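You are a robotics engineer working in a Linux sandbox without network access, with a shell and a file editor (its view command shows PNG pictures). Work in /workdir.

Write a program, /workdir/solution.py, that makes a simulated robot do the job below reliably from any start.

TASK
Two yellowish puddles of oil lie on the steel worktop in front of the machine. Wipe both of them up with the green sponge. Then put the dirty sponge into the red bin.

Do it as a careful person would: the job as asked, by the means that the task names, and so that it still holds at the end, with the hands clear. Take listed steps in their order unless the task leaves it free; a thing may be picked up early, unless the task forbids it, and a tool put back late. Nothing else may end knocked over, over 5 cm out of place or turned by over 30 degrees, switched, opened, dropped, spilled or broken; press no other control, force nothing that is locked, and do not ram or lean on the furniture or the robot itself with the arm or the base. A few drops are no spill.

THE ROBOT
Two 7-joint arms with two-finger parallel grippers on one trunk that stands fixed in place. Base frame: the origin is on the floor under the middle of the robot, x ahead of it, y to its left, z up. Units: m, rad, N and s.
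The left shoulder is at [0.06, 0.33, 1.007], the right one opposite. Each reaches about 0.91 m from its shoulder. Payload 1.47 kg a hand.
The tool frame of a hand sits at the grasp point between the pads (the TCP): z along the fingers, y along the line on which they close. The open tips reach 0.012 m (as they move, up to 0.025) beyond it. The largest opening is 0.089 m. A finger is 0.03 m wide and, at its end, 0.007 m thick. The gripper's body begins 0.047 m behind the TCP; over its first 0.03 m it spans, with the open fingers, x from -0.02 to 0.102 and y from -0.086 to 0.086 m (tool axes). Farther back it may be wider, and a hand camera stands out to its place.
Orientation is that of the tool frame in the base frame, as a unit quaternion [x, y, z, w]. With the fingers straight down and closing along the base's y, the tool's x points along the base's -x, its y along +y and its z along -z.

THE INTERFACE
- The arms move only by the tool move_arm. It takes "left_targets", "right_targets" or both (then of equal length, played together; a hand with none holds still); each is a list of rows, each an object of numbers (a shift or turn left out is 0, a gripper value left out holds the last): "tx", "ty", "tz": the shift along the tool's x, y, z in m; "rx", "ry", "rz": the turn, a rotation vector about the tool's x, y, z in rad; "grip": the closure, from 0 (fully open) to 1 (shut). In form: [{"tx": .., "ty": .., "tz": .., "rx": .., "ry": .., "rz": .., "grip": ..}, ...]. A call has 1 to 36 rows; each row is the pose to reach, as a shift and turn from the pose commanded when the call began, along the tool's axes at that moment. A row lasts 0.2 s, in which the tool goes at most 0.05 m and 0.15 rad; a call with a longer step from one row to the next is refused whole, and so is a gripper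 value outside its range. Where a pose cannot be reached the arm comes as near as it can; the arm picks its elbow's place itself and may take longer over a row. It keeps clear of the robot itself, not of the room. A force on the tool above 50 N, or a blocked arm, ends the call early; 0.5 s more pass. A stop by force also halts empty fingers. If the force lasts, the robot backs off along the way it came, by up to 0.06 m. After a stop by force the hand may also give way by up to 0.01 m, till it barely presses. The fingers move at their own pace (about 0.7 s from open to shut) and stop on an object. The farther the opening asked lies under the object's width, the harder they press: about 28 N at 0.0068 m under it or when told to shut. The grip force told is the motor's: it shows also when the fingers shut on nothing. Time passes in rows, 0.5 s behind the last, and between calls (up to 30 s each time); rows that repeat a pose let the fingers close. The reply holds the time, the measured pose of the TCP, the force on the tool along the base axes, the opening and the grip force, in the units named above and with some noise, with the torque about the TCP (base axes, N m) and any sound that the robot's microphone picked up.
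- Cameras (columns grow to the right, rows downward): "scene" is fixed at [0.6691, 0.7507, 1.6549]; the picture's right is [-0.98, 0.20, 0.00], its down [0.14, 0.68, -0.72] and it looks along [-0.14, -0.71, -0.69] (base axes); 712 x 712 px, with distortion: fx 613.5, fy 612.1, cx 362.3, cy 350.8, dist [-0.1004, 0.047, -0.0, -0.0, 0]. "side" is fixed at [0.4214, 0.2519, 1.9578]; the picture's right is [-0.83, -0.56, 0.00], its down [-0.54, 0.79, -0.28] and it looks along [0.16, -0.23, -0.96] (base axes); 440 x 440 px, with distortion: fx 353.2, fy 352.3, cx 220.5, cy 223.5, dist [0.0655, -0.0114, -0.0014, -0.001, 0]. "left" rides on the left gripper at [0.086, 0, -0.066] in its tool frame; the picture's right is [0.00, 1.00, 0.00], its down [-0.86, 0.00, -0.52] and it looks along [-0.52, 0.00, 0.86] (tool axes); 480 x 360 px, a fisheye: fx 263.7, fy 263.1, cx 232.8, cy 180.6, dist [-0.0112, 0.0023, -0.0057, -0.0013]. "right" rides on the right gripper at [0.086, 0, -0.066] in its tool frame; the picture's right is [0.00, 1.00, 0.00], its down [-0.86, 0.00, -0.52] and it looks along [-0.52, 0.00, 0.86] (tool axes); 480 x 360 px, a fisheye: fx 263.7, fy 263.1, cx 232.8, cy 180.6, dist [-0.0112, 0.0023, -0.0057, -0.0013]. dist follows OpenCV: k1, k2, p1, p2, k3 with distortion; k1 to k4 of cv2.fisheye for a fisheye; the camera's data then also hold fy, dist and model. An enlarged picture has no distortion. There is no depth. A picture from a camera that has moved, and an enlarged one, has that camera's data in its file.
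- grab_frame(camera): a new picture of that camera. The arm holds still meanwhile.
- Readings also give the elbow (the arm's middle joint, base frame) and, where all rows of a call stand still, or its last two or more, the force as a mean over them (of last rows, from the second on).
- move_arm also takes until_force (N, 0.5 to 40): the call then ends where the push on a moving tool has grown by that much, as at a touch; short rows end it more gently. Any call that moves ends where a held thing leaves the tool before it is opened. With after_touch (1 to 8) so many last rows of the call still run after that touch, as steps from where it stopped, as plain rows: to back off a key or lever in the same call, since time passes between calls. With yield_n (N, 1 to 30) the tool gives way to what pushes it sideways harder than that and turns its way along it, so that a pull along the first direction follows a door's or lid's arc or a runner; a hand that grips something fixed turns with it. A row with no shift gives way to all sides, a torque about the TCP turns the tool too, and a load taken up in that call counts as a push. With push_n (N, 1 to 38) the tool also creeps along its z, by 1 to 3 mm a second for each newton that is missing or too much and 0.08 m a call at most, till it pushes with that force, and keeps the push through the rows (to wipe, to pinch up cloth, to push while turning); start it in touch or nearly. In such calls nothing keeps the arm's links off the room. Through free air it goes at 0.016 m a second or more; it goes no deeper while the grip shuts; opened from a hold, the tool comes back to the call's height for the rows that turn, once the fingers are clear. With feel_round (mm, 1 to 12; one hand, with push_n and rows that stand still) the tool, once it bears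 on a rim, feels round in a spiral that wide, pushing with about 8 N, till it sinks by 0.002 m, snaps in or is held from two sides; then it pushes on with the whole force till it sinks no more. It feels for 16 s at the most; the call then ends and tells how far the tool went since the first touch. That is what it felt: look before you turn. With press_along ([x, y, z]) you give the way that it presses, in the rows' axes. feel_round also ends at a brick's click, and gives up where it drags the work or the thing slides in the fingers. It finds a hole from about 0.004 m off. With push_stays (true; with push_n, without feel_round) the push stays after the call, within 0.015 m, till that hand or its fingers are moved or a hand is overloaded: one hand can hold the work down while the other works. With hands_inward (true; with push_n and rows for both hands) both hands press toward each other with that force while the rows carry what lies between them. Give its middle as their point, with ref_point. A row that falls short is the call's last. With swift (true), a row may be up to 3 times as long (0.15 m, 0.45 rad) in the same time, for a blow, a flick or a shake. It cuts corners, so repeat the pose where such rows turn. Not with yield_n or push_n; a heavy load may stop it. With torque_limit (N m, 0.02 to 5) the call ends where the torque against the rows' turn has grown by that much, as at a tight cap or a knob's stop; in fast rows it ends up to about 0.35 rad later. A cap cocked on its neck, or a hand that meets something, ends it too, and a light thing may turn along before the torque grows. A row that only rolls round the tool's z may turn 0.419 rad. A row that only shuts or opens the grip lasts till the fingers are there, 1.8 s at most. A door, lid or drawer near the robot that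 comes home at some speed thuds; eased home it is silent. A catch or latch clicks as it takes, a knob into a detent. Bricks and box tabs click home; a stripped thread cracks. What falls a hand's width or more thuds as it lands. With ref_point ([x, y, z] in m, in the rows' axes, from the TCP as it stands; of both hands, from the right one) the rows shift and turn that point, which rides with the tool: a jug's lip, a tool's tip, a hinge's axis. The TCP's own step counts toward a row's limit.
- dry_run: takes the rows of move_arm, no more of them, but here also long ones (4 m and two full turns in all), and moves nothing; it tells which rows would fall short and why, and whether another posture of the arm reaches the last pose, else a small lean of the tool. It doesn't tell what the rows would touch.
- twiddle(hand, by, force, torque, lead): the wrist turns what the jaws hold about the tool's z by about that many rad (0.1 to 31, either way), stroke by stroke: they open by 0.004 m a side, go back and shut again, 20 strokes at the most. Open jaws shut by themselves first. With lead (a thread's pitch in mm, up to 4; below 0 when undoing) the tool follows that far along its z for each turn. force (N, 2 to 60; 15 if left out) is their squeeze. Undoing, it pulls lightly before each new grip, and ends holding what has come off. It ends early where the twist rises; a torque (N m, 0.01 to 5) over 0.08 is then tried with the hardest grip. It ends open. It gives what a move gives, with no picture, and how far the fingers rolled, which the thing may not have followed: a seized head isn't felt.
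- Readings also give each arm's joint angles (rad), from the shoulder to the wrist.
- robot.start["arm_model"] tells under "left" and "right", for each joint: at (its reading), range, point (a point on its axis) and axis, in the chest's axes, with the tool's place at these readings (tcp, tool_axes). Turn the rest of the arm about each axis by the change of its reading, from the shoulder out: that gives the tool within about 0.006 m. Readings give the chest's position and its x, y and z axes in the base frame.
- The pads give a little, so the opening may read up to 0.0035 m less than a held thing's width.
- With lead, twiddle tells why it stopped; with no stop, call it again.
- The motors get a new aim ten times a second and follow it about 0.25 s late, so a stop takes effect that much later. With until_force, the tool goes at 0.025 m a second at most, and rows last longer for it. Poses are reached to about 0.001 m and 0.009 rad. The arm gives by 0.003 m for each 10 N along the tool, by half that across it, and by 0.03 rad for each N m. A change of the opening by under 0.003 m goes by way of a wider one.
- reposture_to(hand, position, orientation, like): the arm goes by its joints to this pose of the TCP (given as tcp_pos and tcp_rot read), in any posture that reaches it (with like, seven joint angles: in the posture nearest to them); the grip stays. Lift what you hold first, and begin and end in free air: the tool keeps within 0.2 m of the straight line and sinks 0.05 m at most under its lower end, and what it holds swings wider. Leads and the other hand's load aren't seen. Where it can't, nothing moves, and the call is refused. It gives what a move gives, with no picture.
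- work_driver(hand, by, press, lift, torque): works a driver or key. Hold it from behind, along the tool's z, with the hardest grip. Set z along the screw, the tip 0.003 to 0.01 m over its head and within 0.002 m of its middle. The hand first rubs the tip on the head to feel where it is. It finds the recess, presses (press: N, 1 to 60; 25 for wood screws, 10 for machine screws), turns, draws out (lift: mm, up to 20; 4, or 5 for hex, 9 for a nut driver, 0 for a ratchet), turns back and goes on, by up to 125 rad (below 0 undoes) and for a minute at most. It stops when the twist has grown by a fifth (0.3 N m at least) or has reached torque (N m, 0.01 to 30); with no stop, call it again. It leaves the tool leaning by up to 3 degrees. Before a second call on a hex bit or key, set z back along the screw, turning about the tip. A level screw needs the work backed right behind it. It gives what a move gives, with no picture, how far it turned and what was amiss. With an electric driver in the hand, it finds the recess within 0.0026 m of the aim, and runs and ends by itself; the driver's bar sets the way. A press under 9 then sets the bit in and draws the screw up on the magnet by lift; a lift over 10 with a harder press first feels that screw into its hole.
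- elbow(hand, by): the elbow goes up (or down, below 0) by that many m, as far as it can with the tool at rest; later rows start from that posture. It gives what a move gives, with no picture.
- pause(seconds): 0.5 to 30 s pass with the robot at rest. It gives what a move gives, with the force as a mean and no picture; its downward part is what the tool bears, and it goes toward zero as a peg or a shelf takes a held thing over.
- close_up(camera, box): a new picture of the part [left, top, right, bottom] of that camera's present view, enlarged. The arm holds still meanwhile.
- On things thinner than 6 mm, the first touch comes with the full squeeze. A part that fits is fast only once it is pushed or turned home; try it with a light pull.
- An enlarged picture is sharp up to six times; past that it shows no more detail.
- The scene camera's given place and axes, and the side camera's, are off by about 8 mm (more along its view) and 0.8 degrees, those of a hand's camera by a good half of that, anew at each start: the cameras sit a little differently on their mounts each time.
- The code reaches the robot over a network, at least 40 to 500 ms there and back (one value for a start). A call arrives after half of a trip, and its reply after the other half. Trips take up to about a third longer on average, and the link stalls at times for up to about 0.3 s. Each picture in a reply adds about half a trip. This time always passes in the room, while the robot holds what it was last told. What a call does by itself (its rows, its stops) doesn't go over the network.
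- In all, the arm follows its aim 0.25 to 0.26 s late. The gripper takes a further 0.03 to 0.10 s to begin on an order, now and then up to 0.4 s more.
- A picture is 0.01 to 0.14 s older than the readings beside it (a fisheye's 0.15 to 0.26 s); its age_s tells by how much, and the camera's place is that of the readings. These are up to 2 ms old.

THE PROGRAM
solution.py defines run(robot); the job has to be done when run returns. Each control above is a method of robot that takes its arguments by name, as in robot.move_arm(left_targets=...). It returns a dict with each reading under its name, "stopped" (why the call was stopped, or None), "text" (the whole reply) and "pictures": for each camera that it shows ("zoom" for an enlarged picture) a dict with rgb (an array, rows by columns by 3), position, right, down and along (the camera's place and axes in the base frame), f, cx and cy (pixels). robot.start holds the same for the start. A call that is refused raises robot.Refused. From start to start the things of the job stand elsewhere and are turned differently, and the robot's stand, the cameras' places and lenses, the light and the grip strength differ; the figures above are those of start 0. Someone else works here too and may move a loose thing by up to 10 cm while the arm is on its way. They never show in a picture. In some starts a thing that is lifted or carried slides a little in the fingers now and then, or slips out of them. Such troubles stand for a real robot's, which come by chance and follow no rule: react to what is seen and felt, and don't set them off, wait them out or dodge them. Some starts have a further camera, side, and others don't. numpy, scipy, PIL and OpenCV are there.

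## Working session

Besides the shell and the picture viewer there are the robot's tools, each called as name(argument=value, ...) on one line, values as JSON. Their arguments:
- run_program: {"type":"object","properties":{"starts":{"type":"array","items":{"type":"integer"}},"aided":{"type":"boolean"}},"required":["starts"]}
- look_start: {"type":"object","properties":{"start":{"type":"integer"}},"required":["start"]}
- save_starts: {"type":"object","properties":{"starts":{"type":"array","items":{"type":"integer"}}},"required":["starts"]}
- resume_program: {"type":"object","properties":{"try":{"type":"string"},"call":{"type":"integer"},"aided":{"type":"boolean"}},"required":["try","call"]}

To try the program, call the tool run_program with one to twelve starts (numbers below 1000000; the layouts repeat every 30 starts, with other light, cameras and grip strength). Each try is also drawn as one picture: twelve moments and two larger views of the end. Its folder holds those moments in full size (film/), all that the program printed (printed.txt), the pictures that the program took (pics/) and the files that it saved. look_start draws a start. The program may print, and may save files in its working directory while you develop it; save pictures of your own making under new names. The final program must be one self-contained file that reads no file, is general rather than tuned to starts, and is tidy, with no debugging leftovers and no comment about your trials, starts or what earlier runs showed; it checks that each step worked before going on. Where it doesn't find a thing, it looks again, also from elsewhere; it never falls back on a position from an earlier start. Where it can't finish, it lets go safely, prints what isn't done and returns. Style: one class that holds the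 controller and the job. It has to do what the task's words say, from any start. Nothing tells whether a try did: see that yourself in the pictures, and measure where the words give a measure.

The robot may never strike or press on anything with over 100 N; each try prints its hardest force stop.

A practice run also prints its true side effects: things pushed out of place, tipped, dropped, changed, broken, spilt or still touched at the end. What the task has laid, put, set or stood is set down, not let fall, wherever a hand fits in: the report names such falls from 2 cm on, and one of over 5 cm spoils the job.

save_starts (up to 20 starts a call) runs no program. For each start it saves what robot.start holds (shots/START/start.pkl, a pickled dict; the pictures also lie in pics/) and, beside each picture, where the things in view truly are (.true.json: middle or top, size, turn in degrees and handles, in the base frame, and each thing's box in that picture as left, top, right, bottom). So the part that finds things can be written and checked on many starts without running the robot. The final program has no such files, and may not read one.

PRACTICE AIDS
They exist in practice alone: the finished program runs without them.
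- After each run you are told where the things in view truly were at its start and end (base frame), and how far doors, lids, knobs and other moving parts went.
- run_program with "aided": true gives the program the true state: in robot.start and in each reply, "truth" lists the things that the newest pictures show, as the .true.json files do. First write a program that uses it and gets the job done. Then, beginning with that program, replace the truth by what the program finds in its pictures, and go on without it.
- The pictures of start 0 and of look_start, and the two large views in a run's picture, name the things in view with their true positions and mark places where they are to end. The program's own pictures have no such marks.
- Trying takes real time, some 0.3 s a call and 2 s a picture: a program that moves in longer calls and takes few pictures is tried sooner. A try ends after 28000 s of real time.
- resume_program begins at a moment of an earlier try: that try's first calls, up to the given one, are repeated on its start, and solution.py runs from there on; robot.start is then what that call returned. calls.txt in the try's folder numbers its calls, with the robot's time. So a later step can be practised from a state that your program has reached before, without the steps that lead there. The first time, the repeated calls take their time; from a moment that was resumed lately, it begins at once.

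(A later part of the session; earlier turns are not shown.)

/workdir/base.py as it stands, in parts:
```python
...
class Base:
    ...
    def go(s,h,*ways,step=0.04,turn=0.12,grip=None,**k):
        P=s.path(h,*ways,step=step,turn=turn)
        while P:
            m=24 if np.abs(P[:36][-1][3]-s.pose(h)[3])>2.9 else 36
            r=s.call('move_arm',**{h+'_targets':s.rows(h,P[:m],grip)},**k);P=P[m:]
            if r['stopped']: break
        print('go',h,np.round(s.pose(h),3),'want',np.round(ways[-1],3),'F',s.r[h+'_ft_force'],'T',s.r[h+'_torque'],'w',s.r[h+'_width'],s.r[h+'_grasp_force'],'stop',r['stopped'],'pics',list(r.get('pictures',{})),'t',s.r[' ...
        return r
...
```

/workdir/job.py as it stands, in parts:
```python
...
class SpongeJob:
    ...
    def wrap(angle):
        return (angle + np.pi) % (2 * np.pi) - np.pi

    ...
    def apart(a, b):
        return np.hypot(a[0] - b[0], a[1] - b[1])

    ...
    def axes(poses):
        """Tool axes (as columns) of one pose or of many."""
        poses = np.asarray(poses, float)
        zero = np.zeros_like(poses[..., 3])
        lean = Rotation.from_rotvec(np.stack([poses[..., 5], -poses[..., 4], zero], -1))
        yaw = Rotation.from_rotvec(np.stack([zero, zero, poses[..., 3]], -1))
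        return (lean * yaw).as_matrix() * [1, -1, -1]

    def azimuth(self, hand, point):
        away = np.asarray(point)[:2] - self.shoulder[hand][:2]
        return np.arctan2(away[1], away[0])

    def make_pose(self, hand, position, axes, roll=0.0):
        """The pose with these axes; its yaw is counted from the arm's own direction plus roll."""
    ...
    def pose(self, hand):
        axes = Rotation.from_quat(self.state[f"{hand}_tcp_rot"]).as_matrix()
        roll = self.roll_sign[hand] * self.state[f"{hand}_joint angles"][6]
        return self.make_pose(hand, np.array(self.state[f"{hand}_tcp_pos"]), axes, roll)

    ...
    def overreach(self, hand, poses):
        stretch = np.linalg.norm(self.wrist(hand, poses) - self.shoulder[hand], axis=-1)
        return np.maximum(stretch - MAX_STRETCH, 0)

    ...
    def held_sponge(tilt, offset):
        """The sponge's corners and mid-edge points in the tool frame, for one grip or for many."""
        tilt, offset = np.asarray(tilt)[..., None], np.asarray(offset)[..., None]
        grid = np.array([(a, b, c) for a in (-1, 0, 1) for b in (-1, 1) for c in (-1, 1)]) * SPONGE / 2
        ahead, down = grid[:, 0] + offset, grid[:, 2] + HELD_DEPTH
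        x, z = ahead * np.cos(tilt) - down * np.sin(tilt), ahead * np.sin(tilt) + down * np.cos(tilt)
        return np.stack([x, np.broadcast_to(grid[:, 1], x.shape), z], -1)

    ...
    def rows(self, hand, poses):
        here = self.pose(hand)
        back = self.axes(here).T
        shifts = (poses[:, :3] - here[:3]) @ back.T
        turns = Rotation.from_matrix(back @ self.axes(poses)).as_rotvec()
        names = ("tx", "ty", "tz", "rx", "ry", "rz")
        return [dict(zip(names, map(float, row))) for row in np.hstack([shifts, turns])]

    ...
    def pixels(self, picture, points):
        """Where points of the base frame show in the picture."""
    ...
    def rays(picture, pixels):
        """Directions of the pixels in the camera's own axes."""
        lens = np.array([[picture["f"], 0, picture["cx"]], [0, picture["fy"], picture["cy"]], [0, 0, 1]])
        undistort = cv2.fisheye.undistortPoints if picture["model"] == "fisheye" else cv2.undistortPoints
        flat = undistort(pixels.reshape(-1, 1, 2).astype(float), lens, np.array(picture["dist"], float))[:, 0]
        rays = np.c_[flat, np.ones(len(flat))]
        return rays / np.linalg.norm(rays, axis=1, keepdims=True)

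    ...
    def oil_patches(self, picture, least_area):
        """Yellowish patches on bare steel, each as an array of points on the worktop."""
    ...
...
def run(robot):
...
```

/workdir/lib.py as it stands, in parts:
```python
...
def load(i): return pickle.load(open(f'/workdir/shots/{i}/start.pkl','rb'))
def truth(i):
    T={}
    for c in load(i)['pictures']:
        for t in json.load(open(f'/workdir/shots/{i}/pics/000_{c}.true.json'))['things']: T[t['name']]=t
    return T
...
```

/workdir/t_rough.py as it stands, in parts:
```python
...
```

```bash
        yellow, red = (r + g) / 2 - b, r - g
        steel = (np.ptp(ground, axis=2) < 0.25) & (ground.min(2) > np.log(80))
        plain = (np.abs(yellow) < 0.04) & (np.abs(red) < 0.04) & (np.abs(g) < 0.25)
        oily = (steel & (yellow > 0.05) & (g > -0.5) & (np.abs(red) < 0.09)).astype(np.uint8)
        count, labels, stats, _ = cv2.connectedComponentsWithStats(
            cv2.morphologyEx(oily, cv2.MORPH_CLOSE, np.ones((5, 5))))
        patches = []
        for label in range(1, count):
            if stats[label, cv2.CC_STAT_AREA] * MAP_CELL ** 2 < least_area:
                continue
            blob = (labels == label).astype(np.uint8)
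            ring = cv2.dilate(blob, np.ones((15, 15))) > cv2.dilate(blob, np.ones((7, 7)))
            inside = blob > 0
            if (np.median(yellow[inside]) > 0.06 and -0.05 < np.median(red[inside]) < 0.03
                    and np.median(g[inside]) > -0.35 and plain[ring].mean() > 0.55):
                patches.append(grid[inside])
        return sorted(patches, key=len, reverse=True)

    def find_puddles(self):
        """The puddles as the right hand sees them from above, the leftmost first."""
        rough = [patch.mean(0) for picture in self.first_pictures for patch in self.oil_patches(picture, 8e-4)]
        views = [(np.median(rough, axis=0), roll) for roll in np.radians([0, -50])] if rough else []
        found = []
        for target, roll in views + [(target, 0.0) for target in self.sweep("right")[1::-1]]:
            for patch in self.oil_patches(self.look("right", target, roll), 8e-4):
                if all(self.apart(patch.mean(0), other.mean(0)) > 0.05 for other in found):
                    found.append(patch)
            if len(found) >= PUDDLES:
                break
        if not found:
            raise RuntimeError("no oil is to be seen")
        if len(found) < PUDDLES:
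            self.todo.append("find the second puddle")
        self.puddles = [patch.mean(0) for patch in found]
        return sorted(found, key=lambda patch: -patch[:, 1].mean())

    def oil_left(self):
        """What oil the right hand still sees in and around the puddles' places."""
        patches = self.oil_patches(self.look("right", np.mean(self.puddles, axis=0)), 3e-5)
        return [patch for patch in patches if min(self.apart(patch.mean(0), p) for p in self.puddles) < 0.12]

    def overlap_with_grip(self, hand):
        """How well the green in the hand's picture matches the sponge as it should sit in the fingers."""
        picture = self.picture(hand)
        expected = self.silhouette(picture, self.carried(self.pose(hand), self.held_sponge(*self.grip)))
        green = self.colour_mask(picture, "sponge")
        return (green & expected).sum() / (green | expected).sum()

    def sponge_is_in_bin(self):
        """Whether the right hand sees the sponge on the bin's floor."""
        picture = self.look("right", self.bin)
        mouth = self.silhouette(picture, self.standing(self.shape["bin"][16:], self.bin))
        whole = self.silhouette(picture, self.standing(self.shape["sponge"], self.bin)).sum()
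        green = self.colour_mask(picture, "sponge")
        return 0.3 * whole < (green & mouth).sum() < 1.6 * whole

    # ------------------------------------------------------------------ planning

    def grip_pose(self, hand, place, grip, roll=0.0):
        """The pose in which the hand has this grip on the sponge as it lies at this place."""
        axes = Rotation.from_euler("ZXY", [place[2], np.pi + roll, grip[0]]).as_matrix()
        depth = -min((self.hull[opening] @ axes[2]).min() for opening in (OPEN, HOLD))
        position = np.r_[place[:2] - grip[1] * self.heading(place[2]), self.top + TIP_GAP + depth]
        return self.make_pose(hand, position, axes)

    def plan_grasp(self, hand, place, grip):
        """The pose that takes the sponge across its width, and its sideways roll; None where there is none."""
        options = []
        for yaw in (place[2], place[2] + np.pi):
            twist = self.wrap(yaw - self.azimuth(hand, place))
            for roll in np.radians(range(-24, 25, 3)):
                pose = self.grip_pose(hand, np.r_[place[:2], yaw], grip, roll)
                way = [self.raised(pose, -0.015), self.raised(pose, CARRY), self.backed(pose, HOVER)]
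                if abs(twist) < MAX_ROLL and not self.strain(hand, way, self.hull[OPEN], 0.008):
                    options.append((abs(roll) + 0.01 * abs(twist - 0.5), pose, roll))
        return min(options, key=lambda option: option[0])[1:] if options else None

    def plan_wipe(self, patch):
        """The landing pose and the corners of a loop that carries the sponge over the whole patch."""
        points, options = self.tool_points("left"), []
        for twist in np.radians(range(-90, 91, 10)):
            yaw = self.azimuth("left", patch.mean(0)) + twist
            frame = np.array([self.heading(yaw), self.heading(yaw + np.pi / 2)])
            low, high = (patch @ frame.T).min(0), (patch @ frame.T).max(0)
            middle = self.grip_pose("left", np.r_[(low + high) / 2 @ frame, yaw], self.grip)
            for share in (1.0, 0.7, 0.45, 0.25):
                swing = np.maximum((high - low - SPONGE[:2]) / 2 + share * np.array([0.02, 0.03]), 0.008 * share)
                loop = [middle + np.r_[swing * sign @ frame, 0, 0, 0, 0] for sign in ((1, 1), (1, -1), (-1, -1), (-1, 1))]
                strain = self.strain("left", loop, points, 0.012)
                options.append((100 * strain - share + 0.1 * abs(twist), strain, middle, loop))
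        _, strain, middle, loop = min(options, key=lambda option: option[0])
        if strain > 0.012:
            raise RuntimeError("the sponge cannot be brought to the oil")
        return middle, loop

    def resting_place(self):
        """A place beside the puddles, on the left arm's side, that leaves the view of them free."""
        spot = np.mean(self.puddles, axis=0) + [0, 0.3]
        return np.r_[spot, self.azimuth("left", spot)]

    def passing_place(self, grip):
        """A place among the wiped puddles where the left hand can leave the sponge and the right can take it."""
        near, far = (pick(self.puddles, key=lambda puddle: puddle[1]) for pick in (min, max))
        options = []
        for share in (0.0, 0.25, 0.5):
            for aside in (0.0, 0.03, 0.06, 0.09, 0.12, 0.15):
                for yaw in np.radians([0, -20, 20, 40]):
                    place = np.r_[near + share * (far - near) + [0, aside], yaw]
                    poses = [(h, self.grip_pose(h, place, g)) for h, g in (("left", WIPE_GRIP), ("right", grip))]
                    strain = sum(self.strain(h, [pose, self.backed(pose, HOVER)], self.hull[OPEN], 0.04)
                                 for h, pose in poses)
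                    options.append((100 * strain + self.apart(place, self.shoulder["right"]) + 0.02 * abs(yaw), place))
        return min(options, key=lambda option: option[0])[1]

    def placement_cost(self, plans):
        """Plans hold a pose in the bin, a grip and the slant of the way in. Gives their costs and entry poses."""
        poses, tilt, offset, slant = plans[:, :6], plans[:, 6], plans[:, 7], plans[:, 8]
        hand = self.carried(poses, self.hull[RELEASE])
        sponge = self.carried(poses, self.held_sponge(tilt, offset))
        out = np.c_[-poses[:, 4:] * slant[:, None], np.ones(len(plans))]
        way = out * (self.top + BIN_HEIGHT + 0.016 - sponge[..., 2].min(1))[:, None]
        entries = poses + np.c_[way, np.zeros_like(way)]
        hand_gap = np.min([self.gap_inside_bin(hand + out[:, None] * rise).min(1)
                           for rise in (0, 0.02, 0.045, 0.075)], axis=0)
        sponge_gap = np.min([self.gap_inside_bin(sponge + way[:, None] * share).min(1)
                             for share in (0, 0.4, 0.7, 0.85)], axis=0)
        drop = sponge[..., 2].mean(1) - self.top - BIN_FLOOR - SPONGE[2] / 2
        twist = np.abs(poses[:, 3] - self.azimuth("right", self.bin))
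        cost = (drop + 5 * np.maximum(0.008 - hand_gap, 0) + 3 * np.maximum(BIN_FLOOR - sponge_gap, 0)
                + 10 * np.maximum(self.overreach("right", poses), self.overreach("right", entries))
                + np.maximum(twist - MAX_ROLL, 0) + 0.0005 * twist + 0.004 * np.abs(tilt - WIPE_GRIP[0])
                + 0.1 * np.abs(offset) - 0.05 * np.minimum(hand_gap, 0.02))
        return cost, entries

    def plan_placement(self):
        """The grip, the entry pose and the pose that sets the sponge lowest in the bin (cross-entropy search)."""
        random = np.random.default_rng(0)
        low = [0, -1, 0, -np.inf, -1, -1, 0.15, -0.02, 0]
        high = [2, 1, 2, np.inf, 1, 1, 0.75, 0.02, 1.3]
        direction = self.azimuth("right", self.bin)
        plans = []
        for twist in sorted(self.wrap(self.bin[2] + np.arange(4) * np.pi / 2 - direction), key=abs)[:3]:
            mean = np.r_[self.bin[:2], self.top + 0.06, direction + twist, 0.2 * self.heading(direction), 0.35, 0, 0.5]
            spread = np.diag(np.array([0.03, 0.03, 0.015, 0.3, 0.2, 0.2, 0.2, 0.01, 0.3]) ** 2)
            for _ in range(45):
                tried = np.clip(random.multivariate_normal(mean, spread, 120), low, high)
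                best = tried[np.argsort(self.placement_cost(tried)[0])[:20]]
                spread = 0.6 * spread + 0.4 * (best - mean).T @ (best - mean) / len(best)
                mean = best.mean(0)
            plans.append(mean)
        costs, entries = self.placement_cost(np.array(plans))
        plan = plans[costs.argmin()]
        return tuple(plan[6:8]), entries[costs.argmin()], plan[:6]

    # ------------------------------------------------------------------ handling the sponge

    def holds(self, hand):
        """Whether the fingers press on the sponge. If it has slipped out, note where and open them."""
        if self.holder == hand and self.state[f"{hand}_grasp_force"] < 2.5:
            self.holder, self.sponge = None, self.pose(hand)[[0, 1, 3]]
            self.set_fingers(hand, OPEN)
        return self.holder == hand

    def holds_well(self, hand):
        return self.holds(hand) and self.overlap_with_grip(hand) > 0.5

    def pick(self, hand, grip):
        """One try at lifting the sponge from where it lies; True if it then sits squarely in the fingers."""
        for _ in range(3):
            grasp = self.plan_grasp(hand, self.sponge, grip)
            if not (grasp and self.travel(hand, self.backed(grasp[0], HOVER))):
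                return False
            aimed, seen = self.sponge, self.spot("sponge", [self.picture(hand)], self.sponge)
            if not seen:
                return False
            self.sponge = seen["place"]
            if self.apart(self.sponge, aimed) < 0.015 and abs(np.sin(self.sponge[2] - aimed[2])) < 0.2:
                break
        grasp = self.plan_grasp(hand, self.sponge, grip)
        if not grasp:
            return False
        pose, roll = grasp
        self.move(hand, self.raised(pose, CARRY))
        touched = self.lower(hand, self.raised(pose, -0.028))
        rise = self.carried(self.pose(hand), self.hull[OPEN])[:, 2].min() - self.top
        if not touched or abs(rise) > 0.01:
            self.move(hand, self.raised(pose, CARRY), self.backed(pose, HOVER))
            return False
        self.top += rise
        self.move(hand, self.raised(pose, rise), speed=0.05)
        self.set_fingers(hand, HOLD)
        self.holder, self.grip = hand, grip
        self.move(hand, self.raised(pose, rise + CARRY), speed=0.06)
        return self.holds_well(hand) and abs(roll) < np.radians(7)

    def lay_down(self, place):
        """Set the held sponge down on the worktop and draw the hand back."""
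        hand = self.holder
        pose = self.grip_pose(hand, place, self.grip)
        self.travel(hand, self.raised(pose, CARRY))
        if self.holds(hand):
            self.lower(hand, self.raised(pose, -TIP_GAP), force=2.5)
            self.set_fingers(hand, OPEN)
            self.holder, self.sponge = None, self.pose(hand)[[0, 1, 3]]
        self.move(hand, self.raised(self.pose(hand), 0.05))

    def take_for_wiping(self):
        """See to it that the left hand has the sponge squarely."""
        if self.holds_well("left"):
            return
        for attempt in range(ATTEMPTS):
            if self.holder:
                self.lay_down(self.resting_place())
            self.park("right")
            if self.mount["left"].any():
                self.sponge = self.locate("left", "sponge", self.sponge)["place"]
            else:
                self.sponge = self.survey("left", "sponge", self.sponge)
            if self.pick("left", WIPE_GRIP):
                return
        raise RuntimeError("the sponge could not be picked up")

    def withdraw(self):
        """Take the left hand away from the puddles."""
        if self.holds("left"):
            self.travel("left", self.raised(self.grip_pose("left", self.resting_place(), self.grip), CARRY))
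        if not self.holds("left"):
            self.park("left")

    def rub(self, patch):
        """One try at wiping the patch; True if the sponge bore on the worktop all the way."""
        middle, loop = self.plan_wipe(patch)
        if not (self.travel("left", self.raised(middle, CARRY)) and self.holds("left")):
            return False
        done = self.lower("left", self.raised(middle, -TIP_GAP), force=2.5) and self.holds("left")
        for _ in range(WIPE_LOOPS):
            if done:
                here = self.pose("left")
                corners = [self.raised(corner, here[2] - corner[2]) for corner in loop + loop[:1]]
                done = self.move("left", *corners, speed=0.05, push_n=WIPE_FORCE,
                                 press_along=[float(v) for v in -self.axes(here)[2]]) and self.holds("left")
        self.move("left", self.raised(self.pose("left"), CARRY), speed=0.06)
        return done and self.holds("left")

    def wipe(self, patch):
        for _ in range(ATTEMPTS):
            self.take_for_wiping()
            if self.bin_moved():
                self.withdraw()
                self.measure_bin(self.bin)
            self.park("right")
            if self.holds("left") and self.rub(patch):
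                return
        raise RuntimeError("the sponge would not stay in the hand")

    def set_into_bin(self, entry, goal):
        """One try at setting the held sponge on the bin's floor."""
        if not (self.travel("right", entry) and self.holds_well("right")) or self.bin_moved():
            return
        self.lower("right", self.raised(goal, -0.003), force=4.0)
        if self.pose("right")[2] < goal[2] + 0.015 or self.state["right_grasp_force"] < 2.5:
            self.set_fingers("right", RELEASE)
            self.holder, self.sponge = None, goal[[0, 1, 3]]
        self.move("right", entry, speed=0.08)
        if not self.holder:
            self.set_fingers("right", OPEN)

    # ------------------------------------------------------------------ the job

    def wipe_up_oil(self):
        patches = self.find_puddles()
        for _ in range(4):
            for patch in patches:
                self.wipe(patch)
            self.withdraw()
            patches = self.oil_left()
            if not patches:
                self.todo.remove("wipe up the oil")
                return

    def put_sponge_in_bin(self):
        grip, entry, goal = self.plan_placement()
        for attempt in range(ATTEMPTS):
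            if self.holds("left"):
                self.park("right")
                self.lay_down(self.passing_place(grip))
            elif self.holds("right"):
                self.lay_down(self.passing_place(grip))
            self.park("left")
            if attempt or self.bin_moved():
                self.measure_bin(self.bin)
                grip, entry, goal = self.plan_placement()
            self.sponge = self.locate("right", "sponge", self.sponge)["place"]
            if not self.plan_grasp("right", self.sponge, grip):
                self.take_for_wiping()
            elif self.pick("right", grip):
                self.set_into_bin(entry, goal)
            if not self.holds("right") and not self.holder and self.sponge_is_in_bin():
                self.todo.remove("put the sponge into the bin")
                return

    def clear_hands(self):
        """Lay down what is still held and bring both hands away from the worktop."""
        if self.holder and self.holds(self.holder):
            self.park("left" if self.holder == "right" else "right")
            self.lay_down(self.passing_place(self.grip))
        self.park("right")
        self.park("left")

    def run(self):
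        try:
            rough = {thing: self.spot(thing, self.first_pictures) for thing in self.shape}
            self.sponge = rough["sponge"] and rough["sponge"]["place"]
            self.park("left")
            self.measure_bin(rough["bin"] and rough["bin"]["place"])
            self.wipe_up_oil()
            self.put_sponge_in_bin()
        except (RuntimeError, self.robot.Refused) as trouble:
            print(f"Stopped: {trouble}")
        try:
            self.clear_hands()
        except self.robot.Refused as trouble:
            self.todo.append(f"clear the hands ({trouble})")
        print("Not done: " + "; ".join(self.todo) if self.todo else "Done: the oil is wiped up, the sponge is in the bin.")


def run(robot):
    SpongeJob(robot).run()
EOF
cat > t_rough.py <<'EOF'
from lib import *
import job,time,types
def tplace(T):
    sp=T['sponge'];c=np.array(sp['corners']);e=max([c[1,:2]-c[0,:2],c[2,:2]-c[1,:2]],key=np.linalg.norm);b=T['reject bin']
    return {'sponge':np.r_[sp['centre'][:2],np.arctan2(e[1],e[0])],'bin':np.r_[b['centre'][:2],np.radians(b['yaw']+90)]}
if __name__=='__main__':
  for i in range(20):
    J=job.SpongeJob(types.SimpleNamespace(start=load(i)));T=tplace(truth(i));line=f'{i:2d}'
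    t=time.time()
    for th in J.shape:
        line+=' |'
        for p in J.first_pictures:
            for s in J.sightings(th,p):
                line+=' %s %.0f/%.2f'%(p['camera'][:2],1000*J.apart(s['place'],T[th]),s['score'])
    t1=time.time()-t;t=time.time()
    line+=' | '+' '.join(str(len(J.oil_patches(p,8e-4)))+'/'+str(len(J.oil_patches(p,3e-5))) for p in J.first_pictures)
    print(line,'t %.1f %.1f'%(t1,(time.time()-t)/2))
EOF
python3 t_rough.py
```

```text
 0 | sc 20/0.94 ri 5/0.83 le 6/0.88 si 12/0.82 | sc 26/0.94 ri 6/0.93 le 34/0.66 si 13/0.88 | 2/2 2/3 3/5 3/3 t 0.4 0.3
 1 | sc 24/0.89 ri 13/0.70 le 5/0.76 si 9/0.88 | sc 19/0.92 ri 5/0.93 si 13/0.90 | 2/4 2/3 3/3 2/2 t 0.4 0.3
 2 | sc 12/0.85 ri 2/0.85 le 5/0.87 si 13/0.79 | sc 12/0.94 ri 17/0.80 si 10/0.89 | 2/2 2/3 2/3 2/2 t 0.3 0.3
 3 | sc 45/0.87 ri 10/0.83 le 8/0.58 si 7/0.77 | sc 27/0.93 ri 6/0.89 si 18/0.85 | 2/3 2/3 2/2 2/2 t 0.2 0.3
 4 | sc 14/0.89 ri 9/0.80 si 7/0.79 | sc 12/0.89 ri 3/0.92 si 9/0.84 | 2/2 3/3 2/2 2/2 t 0.4 0.3
 5 | sc 5/0.86 ri 9/0.72 si 9/0.78 | sc 6/0.91 ri 12/0.95 si 13/0.84 | 2/2 2/2 3/3 2/2 t 0.2 0.3
 6 | sc 13/0.88 ri 18/0.74 le 7/0.90 si 9/0.83 | sc 4/0.91 ri 3/0.97 le 7/0.62 si 11/0.96 | 2/3 2/4 3/3 2/2 t 0.2 0.3
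 7 | sc 8/0.93 ri 10/0.86 le 5/0.89 si 5/0.81 | sc 5/0.96 ri 9/0.94 le 11/0.56 si 7/0.92 | 2/2 2/2 2/2 2/6 t 0.2 0.3
 8 | sc 3/0.90 ri 7/0.86 le 8/0.89 si 18/0.86 si 959/0.67 | sc 4/0.93 ri 9/0.89 si 17/0.92 | 2/2 2/3 2/2 2/2 t 0.3 0.3
 9 | sc 14/0.93 ri 4/0.69 le 2/0.87 si 6/0.82 | sc 23/0.93 ri 12/0.94 si 3/0.96 | 3/3 2/3 2/2 2/2 t 0.2 0.3
10 | sc 16/0.89 ri 2/0.86 le 13/0.90 si 20/0.86 | sc 5/0.91 ri 3/0.89 le 42/0.66 si 26/0.84 | 2/4 2/2 2/2 2/3 t 0.2 0.3
11 | sc 15/0.80 ri 11/0.74 le 12/0.84 si 11/0.76 | sc 32/0.83 ri 8/0.84 si 18/0.80 | 2/2 2/2 2/2 2/2 t 0.2 0.3
12 | sc 19/0.81 ri 4/0.83 si 9/0.80 | sc 28/0.96 ri 5/0.87 si 11/0.79 | 2/2 3/4 2/2 2/2 t 0.2 0.3
13 | sc 20/0.87 ri 8/0.75 le 2/0.86 si 12/0.86 | sc 28/0.91 ri 3/0.92 le 10/0.73 si 18/0.79 | 2/3 3/3 2/3 2/2 t 0.3 0.3
14 | sc 10/0.91 ri 4/0.69 le 1032/0.75 le 6/0.79 si 10/0.83 | sc 20/0.96 ri 3/0.96 le 4/0.94 si 12/0.95 | 2/2 3/4 2/3 2/2 t 0.3 0.3
15 | sc 10/0.84 ri 10/0.86 le 1036/0.56 le 3/0.90 si 5/0.87 | sc 12/0.93 ri 3/0.96 le 5/0.88 si 8/0.93 | 2/2 2/3 3/3 2/2 t 0.2 0.3
16 | sc 55/0.87 ri 16/0.71 le 7/0.86 si 2/0.78 | sc 16/0.93 ri 8/0.93 si 14/0.88 | 2/2 2/2 2/2 2/2 t 0.2 0.3
17 | sc 22/0.81 ri 14/0.75 le 6/0.89 si 11/0.88 | sc 8/0.95 ri 5/0.90 le 8/0.79 si 6/0.77 | 2/3 3/3 2/3 2/2 t 0.4 0.3
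18 | sc 11/0.87 ri 13/0.78 le 7/0.68 si 6/0.80 | sc 15/0.92 ri 13/0.95 si 13/0.90 | 2/3 3/3 2/2 2/2 t 0.2 0.3
19 | sc 29/0.89 ri 14/0.84 le 1041/0.50 le 7/0.90 si 8/0.87 | sc 18/0.81 ri 7/0.96 le 7/0.90 si 13/0.94 | 2/2 2/3 2/2 2/2 t 0.2 0.3
```

```bash
cd /workdir; cat > mock.py <<'EOF'
"""Crude kinematic stand-in for the robot, for checking the program's logic offline."""
import sys,types,time,importlib
from lib import *
from scipy.spatial.transform import Rotation as Rot
import job
from t_rough import tplace
TOP=.82
def Rz(a): return Rot.from_euler('z',a).as_matrix()
def hitbox(o,d,c,R,h):
    o=(o-c)@R;d=d@R
    with np.errstate(divide='ignore',invalid='ignore'):
        a=(-h-o)/d;b=(h-o)/d
    t0=np.minimum(a,b).max(-1);t1=np.maximum(a,b).min(-1)
    return np.where((t0<t1)&(t0>0),t0,np.inf)
class Mock:
    class Refused(Exception): pass
    def __init__(s,i,seed=0,events=(),verbose=False,side=True):
        s.start=load(i);s.rng=np.random.default_rng(seed+100*i);s.v=verbose
        if not side: del s.start['pictures']['side']
        s.G=job.SpongeJob(types.SimpleNamespace(start=s.start));T=tplace(truth(i))
        s.bin=T['bin'];s.sp=(np.r_[T['sponge'][:2],TOP+.016],Rz(T['sponge'][2]));s.held=None
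        P=[p for p in s.G.first_pictures if p['camera']=='right'][0]
        cs=[p.mean(0) for p in s.G.oil_patches(P,8e-4) if abs(p.mean(0)[1])<.25][:2]
        s.edge=min(c[0] for c in cs)-.1
        s.grid=np.moveaxis(np.mgrid[.3:1.1:.002,-.6:.6:.002],0,-1)
        s.oil=sum((np.linalg.norm(s.grid-c,axis=-1)<.036)*1. for c in cs)
        s.p={h:np.array(s.start[h+'_tcp_pos']) for h in('left','right')}
        s.R={h:Rot.from_quat(s.start[h+'_tcp_rot']).as_matrix() for h in s.p}
        s.yaw={h:s.G.pose(h)[3] for h in s.p};s.w={h:.089 for h in s.p};s.t=0;s.log=[];s.events=list(events);s.n=0;s.pics=0
        s.err={c:s.rng.normal(size=6)*([.003]*3+[.005]*3) for c in s.start['pictures']};s.rays={};s.mingap=1;s.carry=0;s.drop=None
    def note(s,m):
        if m not in s.log[-3:]: s.log.append(m)
        if s.v: print('   ##',m)
    def reply(s,stop=None):
        r={'stopped':stop,'time':s.t,'text':''}
        for h in s.p:
            r[h+'_tcp_pos']=list(s.p[h]);r[h+'_tcp_rot']=list(Rot.from_matrix(s.R[h]).as_quat())
            r[h+'_joint angles']=[0]*6+[s.G.roll_sign[h]*(s.yaw[h]-s.G.azimuth(h,s.p[h]))]
            r[h+'_grasp_force']=6.5 if s.held and s.held[0]==h else .3;r[h+'_width']=s.w[h];r[h+'_ft_force']=[0,0,0];r[h+'_torque']=[0,0,0]
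        return r
    def inbin(s,X):
        l=(X-[*s.bin[:2],TOP])@Rz(s.bin[2]);return l
    def settle(s,why):
        c,R=s.sp;l=s.inbin(c);inside=abs(l[0])<.11 and abs(l[1])<.07
        z=TOP+.016+.004*inside;s.drop=c[2]-z
        if s.drop>.015 or why=='slip': s.note('%s drop %.3f %s'%(why,s.drop,'in bin' if inside else ''))
        c=np.r_[c[:2],z]
        if not inside and abs(l[0])<.16 and abs(l[1])<.12:
            l[1]=np.sign(l[1])*.135;c=np.r_[(Rz(s.bin[2])@l)[:2]+s.bin[:2],z]
        s.sp=(c,Rz(np.arctan2(R[1,0],R[0,0])));s.held=None
    def contact(s,h):
        H=s.G.hull[min(s.G.hull,key=lambda o:abs(o-s.w[h]))]@s.R[h].T+s.p[h];out=[]
        if H[:,2].min()<TOP: out.append('table')
        def wall(X):
            l=s.inbin(X);a,b=np.abs(l[:,0]),np.abs(l[:,1])
            side=np.maximum(np.minimum(.108-a,.071-b),np.maximum(a-.117,b-.0745));up=l[:,2]-.122
            return np.where((side>0)&(up>0),np.hypot(side,up),np.maximum(side,up)).min()
        g=wall(H);s.mingap=min(s.mingap,g)
        if g<0: out.append('bin')
        if s.held and s.held[0]==h:
            S=np.array([(a,b,c) for a in(-1,0,1) for b in(-1,1) for c in(-1,1)])*job.SPONGE/2@s.sp[1].T+s.sp[0]
            l=s.inbin(s.sp[0]);fl=TOP+.004*(abs(l[0])<.11 and abs(l[1])<.07)
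            if S[:,2].min()<fl-.001: out.append('sponge-floor')
            if wall(S)<-.001: out.append('sponge-bin')
        elif not s.held and (np.abs((H-s.sp[0])@s.sp[1])<job.SPONGE/2-.001).all(1).any() and s.w[h]>.06: out.append('sponge')
        o='left' if h=='right' else 'right'
        if np.linalg.norm((s.p[h]-s.p[o])[:2])<.17: out.append('other hand')
        return out
    def event(s,h):
        for e in list(s.events):
            kind=e[0]
            if kind=='sponge' and h==e[1] and not s.held and np.linalg.norm(s.p[h]-s.sp[0])<e[2]:
                for _ in range(100):
                    a=s.rng.uniform(0,7);c=s.sp[0]+s.rng.uniform(.03,.1)*np.r_[np.cos(a),np.sin(a),0]
                    l=s.inbin(c)
                    if s.edge+.05<c[0]<s.edge+.28 and (abs(l[0])>.18 or abs(l[1])>.135): break
                s.sp=(c,s.sp[1]@Rz(s.rng.uniform(-.4,.4)))
            elif kind=='bin' and h=='right' and (s.held or not e[1]) and np.linalg.norm(s.p[h]-[*s.bin[:2],TOP+.06])<e[2]:
                for _ in range(100):
                    a=s.rng.uniform(0,7);c=s.bin+np.r_[s.rng.uniform(.02,.1)*np.r_[np.cos(a),np.sin(a)],s.rng.uniform(-.3,.3)]
                    if s.edge+.09<c[0]<.87 and -.46<c[1]<min(s.bin[1],-.25): break
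                s.bin=c
            elif kind=='slip' and s.held and s.held[0]==h==e[1] and s.carry>e[2]:
                s.events.remove(e);s.settle('slip');return 'slipped'
            else: continue
            s.events.remove(e);s.note('moved '+kind)
    def move_arm(s,until_force=None,push_n=None,press_along=None,**k):
        (key,rows),=k.items();h=key.split('_')[0];s.n+=1
        assert 1<=len(rows)<=36,len(rows)
        p0,R0=s.p[h].copy(),s.R[h].copy();T=[(p0,R0)]
        for r in rows:
            T.append((p0+R0@[r.get(a,0) for a in('tx','ty','tz')],R0@Rot.from_rotvec([r.get(a,0) for a in('rx','ry','rz')]).as_matrix()))
            if np.linalg.norm(T[-1][0]-T[-2][0])>.05 or Rot.from_matrix(T[-2][1].T@T[-1][1]).magnitude()>.15: raise s.Refused('step too long')
        s.t+=.8
        if 'grip' in rows[0]:
            w=.089*(1-rows[0]['grip']);s.t+=.6
            if w<.05 and not s.held:
                l=(s.sp[0]-s.p[h])@s.R[h];ang=abs(s.sp[1][:,0]@s.R[h][:,1])
                if abs(l[1])<.016 and abs(l[0])<.04 and l[2]<.04 and ang<.4:
                    s.note('grip %s y %.1f mm, %.0f deg'%(h,l[1]*1000,np.degrees(ang)));l[1]=0;s.held=(h,l-.003*s.R[h][2],s.R[h].T@s.sp[1]);s.carry=0
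                else: s.note('missed')
            elif w>.06 and s.held and s.held[0]==h: s.settle('release')
            s.w[h]=w;return s.reply()
        for (a,Ra),(b,Rb) in zip(T,T[1:]):
            n=5 if until_force else 2;s.t+=.2
            for f in np.arange(1,n+1)/n:
                s.p[h]=a+(b-a)*f;s.R[h]=Rb;q=s.G.make_pose(h,s.p[h],Rb,s.yaw[h]-s.G.azimuth(h,s.p[h]));s.yaw[h]=q[3]
                if abs(q[3]-s.G.azimuth(h,q))>3.6: s.note('J7 limit')
                if s.G.overreach(h,q)>.009: s.note('overreach '+h)
                if s.held and s.held[0]==h:
                    s.sp=(s.p[h]+Rb@s.held[1],Rb@s.held[2]);s.carry+=np.linalg.norm(b-a)/n
                    if push_n:
                        l=np.abs((s.grid-s.sp[0][:2])@s.sp[1][:2,:2]);s.oil=np.maximum(s.oil-((l[...,0]<.043)&(l[...,1]<.028))*np.linalg.norm(b-a)/n/.04,0)
                c=s.contact(h)
                if until_force and c:
                    if set(c)-{'table','sponge-floor'}: s.note('guard '+str(c))
                    return s.reply('force')
                if set(c)-{'sponge-floor','sponge'} and b[2]<=a[2]+1e-4: s.note('HIT '+str(c))
                if s.event(h): return s.reply('slipped')
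        return s.reply()
    def close_up(s,**k): return {}
    def grab_frame(s,camera):
        p=dict(s.start['pictures'][camera]);s.t+=.3;s.pics+=1
        if camera in s.p:
            R=s.R[camera];p['position']=s.p[camera]+R@job.CAMERA;a=np.arctan2(.52,.86)
            p['right'],p['down'],p['along']=R@[0,1,0],R@[-np.cos(a),0,-np.sin(a)],R@[-np.sin(a),0,np.cos(a)]
        H,W=p['rgb'].shape[:2]
        if camera not in s.rays: s.rays[camera]=s.G.rays(p,np.moveaxis(np.mgrid[:W,:H],0,-1).transpose(1,0,2).reshape(-1,2)).astype(np.float32)
        F=np.array([p['right'],p['down'],p['along']]);e=s.err[camera];o=p['position']+e[:3]@F;d=s.rays[camera]@(cv2.Rodrigues(e[3:])[0].T@F)
        t=(TOP-o[2])/np.minimum(d[:,2],-1e-3);X=o+d*t[:,None];im=np.full((H*W,3),120.)
        on=(X[:,0]>s.edge)&(X[:,0]<s.edge+np.where(X[:,1]>-.15,.33,.6));im[on]=195
        ij=np.clip(((X[:,:2]-[.3,-.6])/.002).round().astype(int),0,np.array(s.oil.shape)-1);im[s.oil[ij[:,0],ij[:,1]]>.05]=(172,170,140)
        def box(c,R,h):
            out=np.full(len(d),np.inf);v=c-o;near=d@v>np.sqrt(max(v@v-h@h,0));out[near]=hitbox(o,d[near],c,R,h);return out
        tb=np.min([box(np.r_[s.bin[:2],TOP+z],Rz(s.bin[2]),np.r_[(job.BIN_FOOT+(job.BIN_RIM-job.BIN_FOOT)*f)/2-.001,hh]) for z,f,hh in((.02,0,.02),(.06,.4,.02),(.101,.9,.021))],0)
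        m=np.isfinite(tb);im[m]=(170,50,45);l=s.inbin(o+d[m]*tb[m,None]);k=np.flatnonzero(m)[(l[:,2]>.121)&(abs(l[:,0])<.11)&(abs(l[:,1])<.07)];tb[k]=np.inf
        ts=box(*s.sp,job.SPONGE/2-.001);im[ts<tb]=(45,85,50)
        if camera in s.p:
            for sy in(1,-1):
                tf=box(s.p[camera]+R@[0,sy*(s.w[camera]/2+.005),-.012],R,np.array([.015,.005,.028]));im[tf<np.minimum(ts,tb)]=25
        p['rgb']=np.clip(cv2.GaussianBlur(im.reshape(H,W,3),(0,0),.6)+s.rng.normal(size=(H,W,3))*1.5,0,255).astype(np.uint8)
        if s.v>1: cv2.imwrite('/tmp/mock_%03d_%s.png'%(s.pics,camera),p['rgb'][:,:,::-1])
        return {'pictures':{camera:p},'stopped':None}
def trial(i,seed=0,events=(),**k):
    m=Mock(i,seed,events,**k);t=time.time();J=job.SpongeJob(m);J.run();l=m.inbin(m.sp[0])
    ok=abs(l[0])<.11 and abs(l[1])<.07 and not m.held and m.oil.max()<.05
    print(i,'OK ' if ok else 'BAD','t %.0f calls %d pics %d cpu %.0f gap %.3f binerr %.1f'%(m.t,m.n,m.pics,time.time()-t,m.mingap,1000*J.apart(J.bin,m.bin)),m.log,m.events or '',flush=True)
if __name__=='__main__':
    for i in eval(sys.argv[1]): trial(i,events=eval(sys.argv[2]) if len(sys.argv)>2 else ())
EOF
python3 mock.py "[0,1,19]"
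```

```text
Done: the oil is wiped up, the sponge is in the bin.
0 OK  t 166 calls 52 pics 28 cpu 6 gap 0.008 binerr 0.2 ['grip left y -0.7 mm, 0 deg', 'grip right y 0.6 mm, 0 deg'] 
Not done: put the sponge into the bin
1 BAD t 415 calls 143 pics 92 cpu 15 gap 0.020 binerr 0.1 ['grip left y -1.4 mm, 0 deg', 'grip right y -0.3 mm, 0 deg', "guard ['sponge-bin']", 'grip right y -0.5 mm, 0 deg', 'grip right y -0.4 mm, 0 deg', 'grip right y -0.6 mm, 0 deg', "guard ['sponge-bin']"] 
Done: the oil is wiped up, the sponge is in the bin.
19 OK  t 163 calls 52 pics 28 cpu 5 gap 0.008 binerr 0.0 ['grip left y -0.3 mm, 0 deg', 'grip right y 0.2 mm, 0 deg'] 
```

```bash
cd /workdir; cat > dev.py <<'EOF'


class Dev(SpongeJob):
    def __init__(self, robot):
        super().__init__(robot)
        self.n = 0
        self.true = {}

    def say(self, *a):
        print('%6.1f' % self.state['time'], *a)

    def tp(self, r):
        for t in r.get('truth') or []:
            if t['name'] == 'sponge':
                c = np.array(t['corners']); e = max([c[1, :2] - c[0, :2], c[2, :2] - c[1, :2]], key=np.linalg.norm)
                self.true['sponge'] = np.r_[t['centre'][:2], np.arctan2(e[1], e[0]), t['centre'][2]]
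            elif 'bin' in t['name']:
                self.true['bin'] = np.r_[t['centre'][:2], np.radians(t['yaw'] + 90), t['centre'][2]]

    def err(self, thing, p):
        t = self.true.get(thing)
        if t is None: return ''
        return 'ERR %.1f %.1f mm %.1f deg' % (*(1000 * (p[:2] - t[:2])), np.degrees(self.wrap(2 * (p[2] - t[2])) / 2))

    def picture(self, camera):
        r = self.robot.grab_frame(camera=camera); self.tp(r); self.n += 1
        return dict(r['pictures'][camera], camera=camera, n=self.n)

    def move(self, hand, *w, **k):
        ok = super().move(hand, *w, **k); s = self.state; p = self.pose(hand)
        self.say(' move', hand[0], p.round(3).tolist(), 'off', (1000 * (p - w[-1])[:3]).round().tolist(), round(float(np.abs(p - w[-1])[3:].max()), 2), 'F', s[hand + '_ft_force'], 'w', s[hand + '_width'], s[hand + '_grasp_force'], [x for x in k if x != 'speed'] or '', (s['stopped'] or '')[:90])
        return ok

    def set_fingers(self, hand, o):
        super().set_fingers(hand, o); s = self.state
        self.say(' fingers', hand, o, s[hand + '_width'], s[hand + '_grasp_force'], s[hand + '_ft_force'], s['stopped'] or '')

    def spot(self, thing, pictures, near=None):
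        s = super().spot(thing, pictures, near)
        self.say('spot', thing, pictures[0].get('n'), s and (s['place'].round(3).tolist(), round(s['score'], 2), self.err(thing, s['place'])))
        return s

    def survey(self, hand, thing, guess):
        p = super().survey(hand, thing, guess)
        self.say('SURVEY', thing, p.round(3), self.err(thing, p), 'mount', (1000 * self.mount[hand]).round(1))
        return p

    def bin_moved(self):
        m = super().bin_moved(); self.say('bin moved', m, self.err('bin', self.bin)); return m

    def overlap_with_grip(self, hand):
        o = super().overlap_with_grip(hand); t = self.true.get('sponge')
        self.say('overlap %.2f' % o, 'pic', self.n, '' if t is None else (1000 * ((t[[0, 1, 3]] - self.pose(hand)[:3]) @ self.axes(self.pose(hand)) - self.held_sponge(*self.grip).mean(0))).round())
        return o

    def oil_patches(self, picture, least):
        ps = super().oil_patches(picture, least)
        self.say('oil', picture['camera'], picture.get('n'), [(p.mean(0).round(3).tolist(), len(p)) for p in ps])
        return ps

    def plan_placement(self):
        g, e, p = super().plan_placement(); self.say('PLAN', np.round(g, 3), e.round(3), p.round(3)); return g, e, p

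    def pick(self, hand, grip):
        ok = super().pick(hand, grip); self.say('PICK', hand, ok, 'top %.4f' % self.top); return ok

    def zoom(self):
        if not self.puddles: return
        pts = np.array([[*(p + d), self.top] for p in self.puddles for d in ((-.09, -.09), (.09, .09), (-.09, .09), (.09, -.09))])
        P = [p for p in self.first_pictures if p['camera'] == 'scene'][0]
        uv = self.pixels(P, pts); c = (uv.min(0) + uv.max(0)) / 2; h = np.ptp(uv, axis=0).max() / 2
        self.robot.close_up(camera='scene', box=[int(max(c[0] - h, 0)), int(max(c[1] - h, 0)), int(min(c[0] + h, 711)), int(min(c[1] + h, 711))])

    def oil_left(self):
        self.zoom(); return super().oil_left()

    def run(self):
        super().run(); self.zoom()
        if self.puddles: self.oil_left()


def run(robot):
    Dev(robot).run()
EOF
cat job.py dev.py > solution.py; python3 -c "
import mock,solution
m=mock.Mock(0);solution.run(m)" | cut -c1-200 | tail -5
```

```text
 162.7  move r [0.674, -0.272, 1.132, 0.095, 0.469, 0.045] off [0.0, 0.0, 0.0] 0.0 F [0, 0, 0] w 0.089 0.3  
 165.8  move r [0.37, -0.396, 1.15, 0.0, 0.0, 0.0] off [-0.0, 0.0, 0.0] 0.0 F [0, 0, 0] w 0.089 0.3  
Done: the oil is wiped up, the sponge is in the bin.
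 169.2  move r [0.562, 0.001, 1.132, 0.583, 0.393, 0.259] off [0.0, -0.0, 0.0] 0.0 F [0, 0, 0] w 0.089 0.3  
 169.2 oil right 29 []
```

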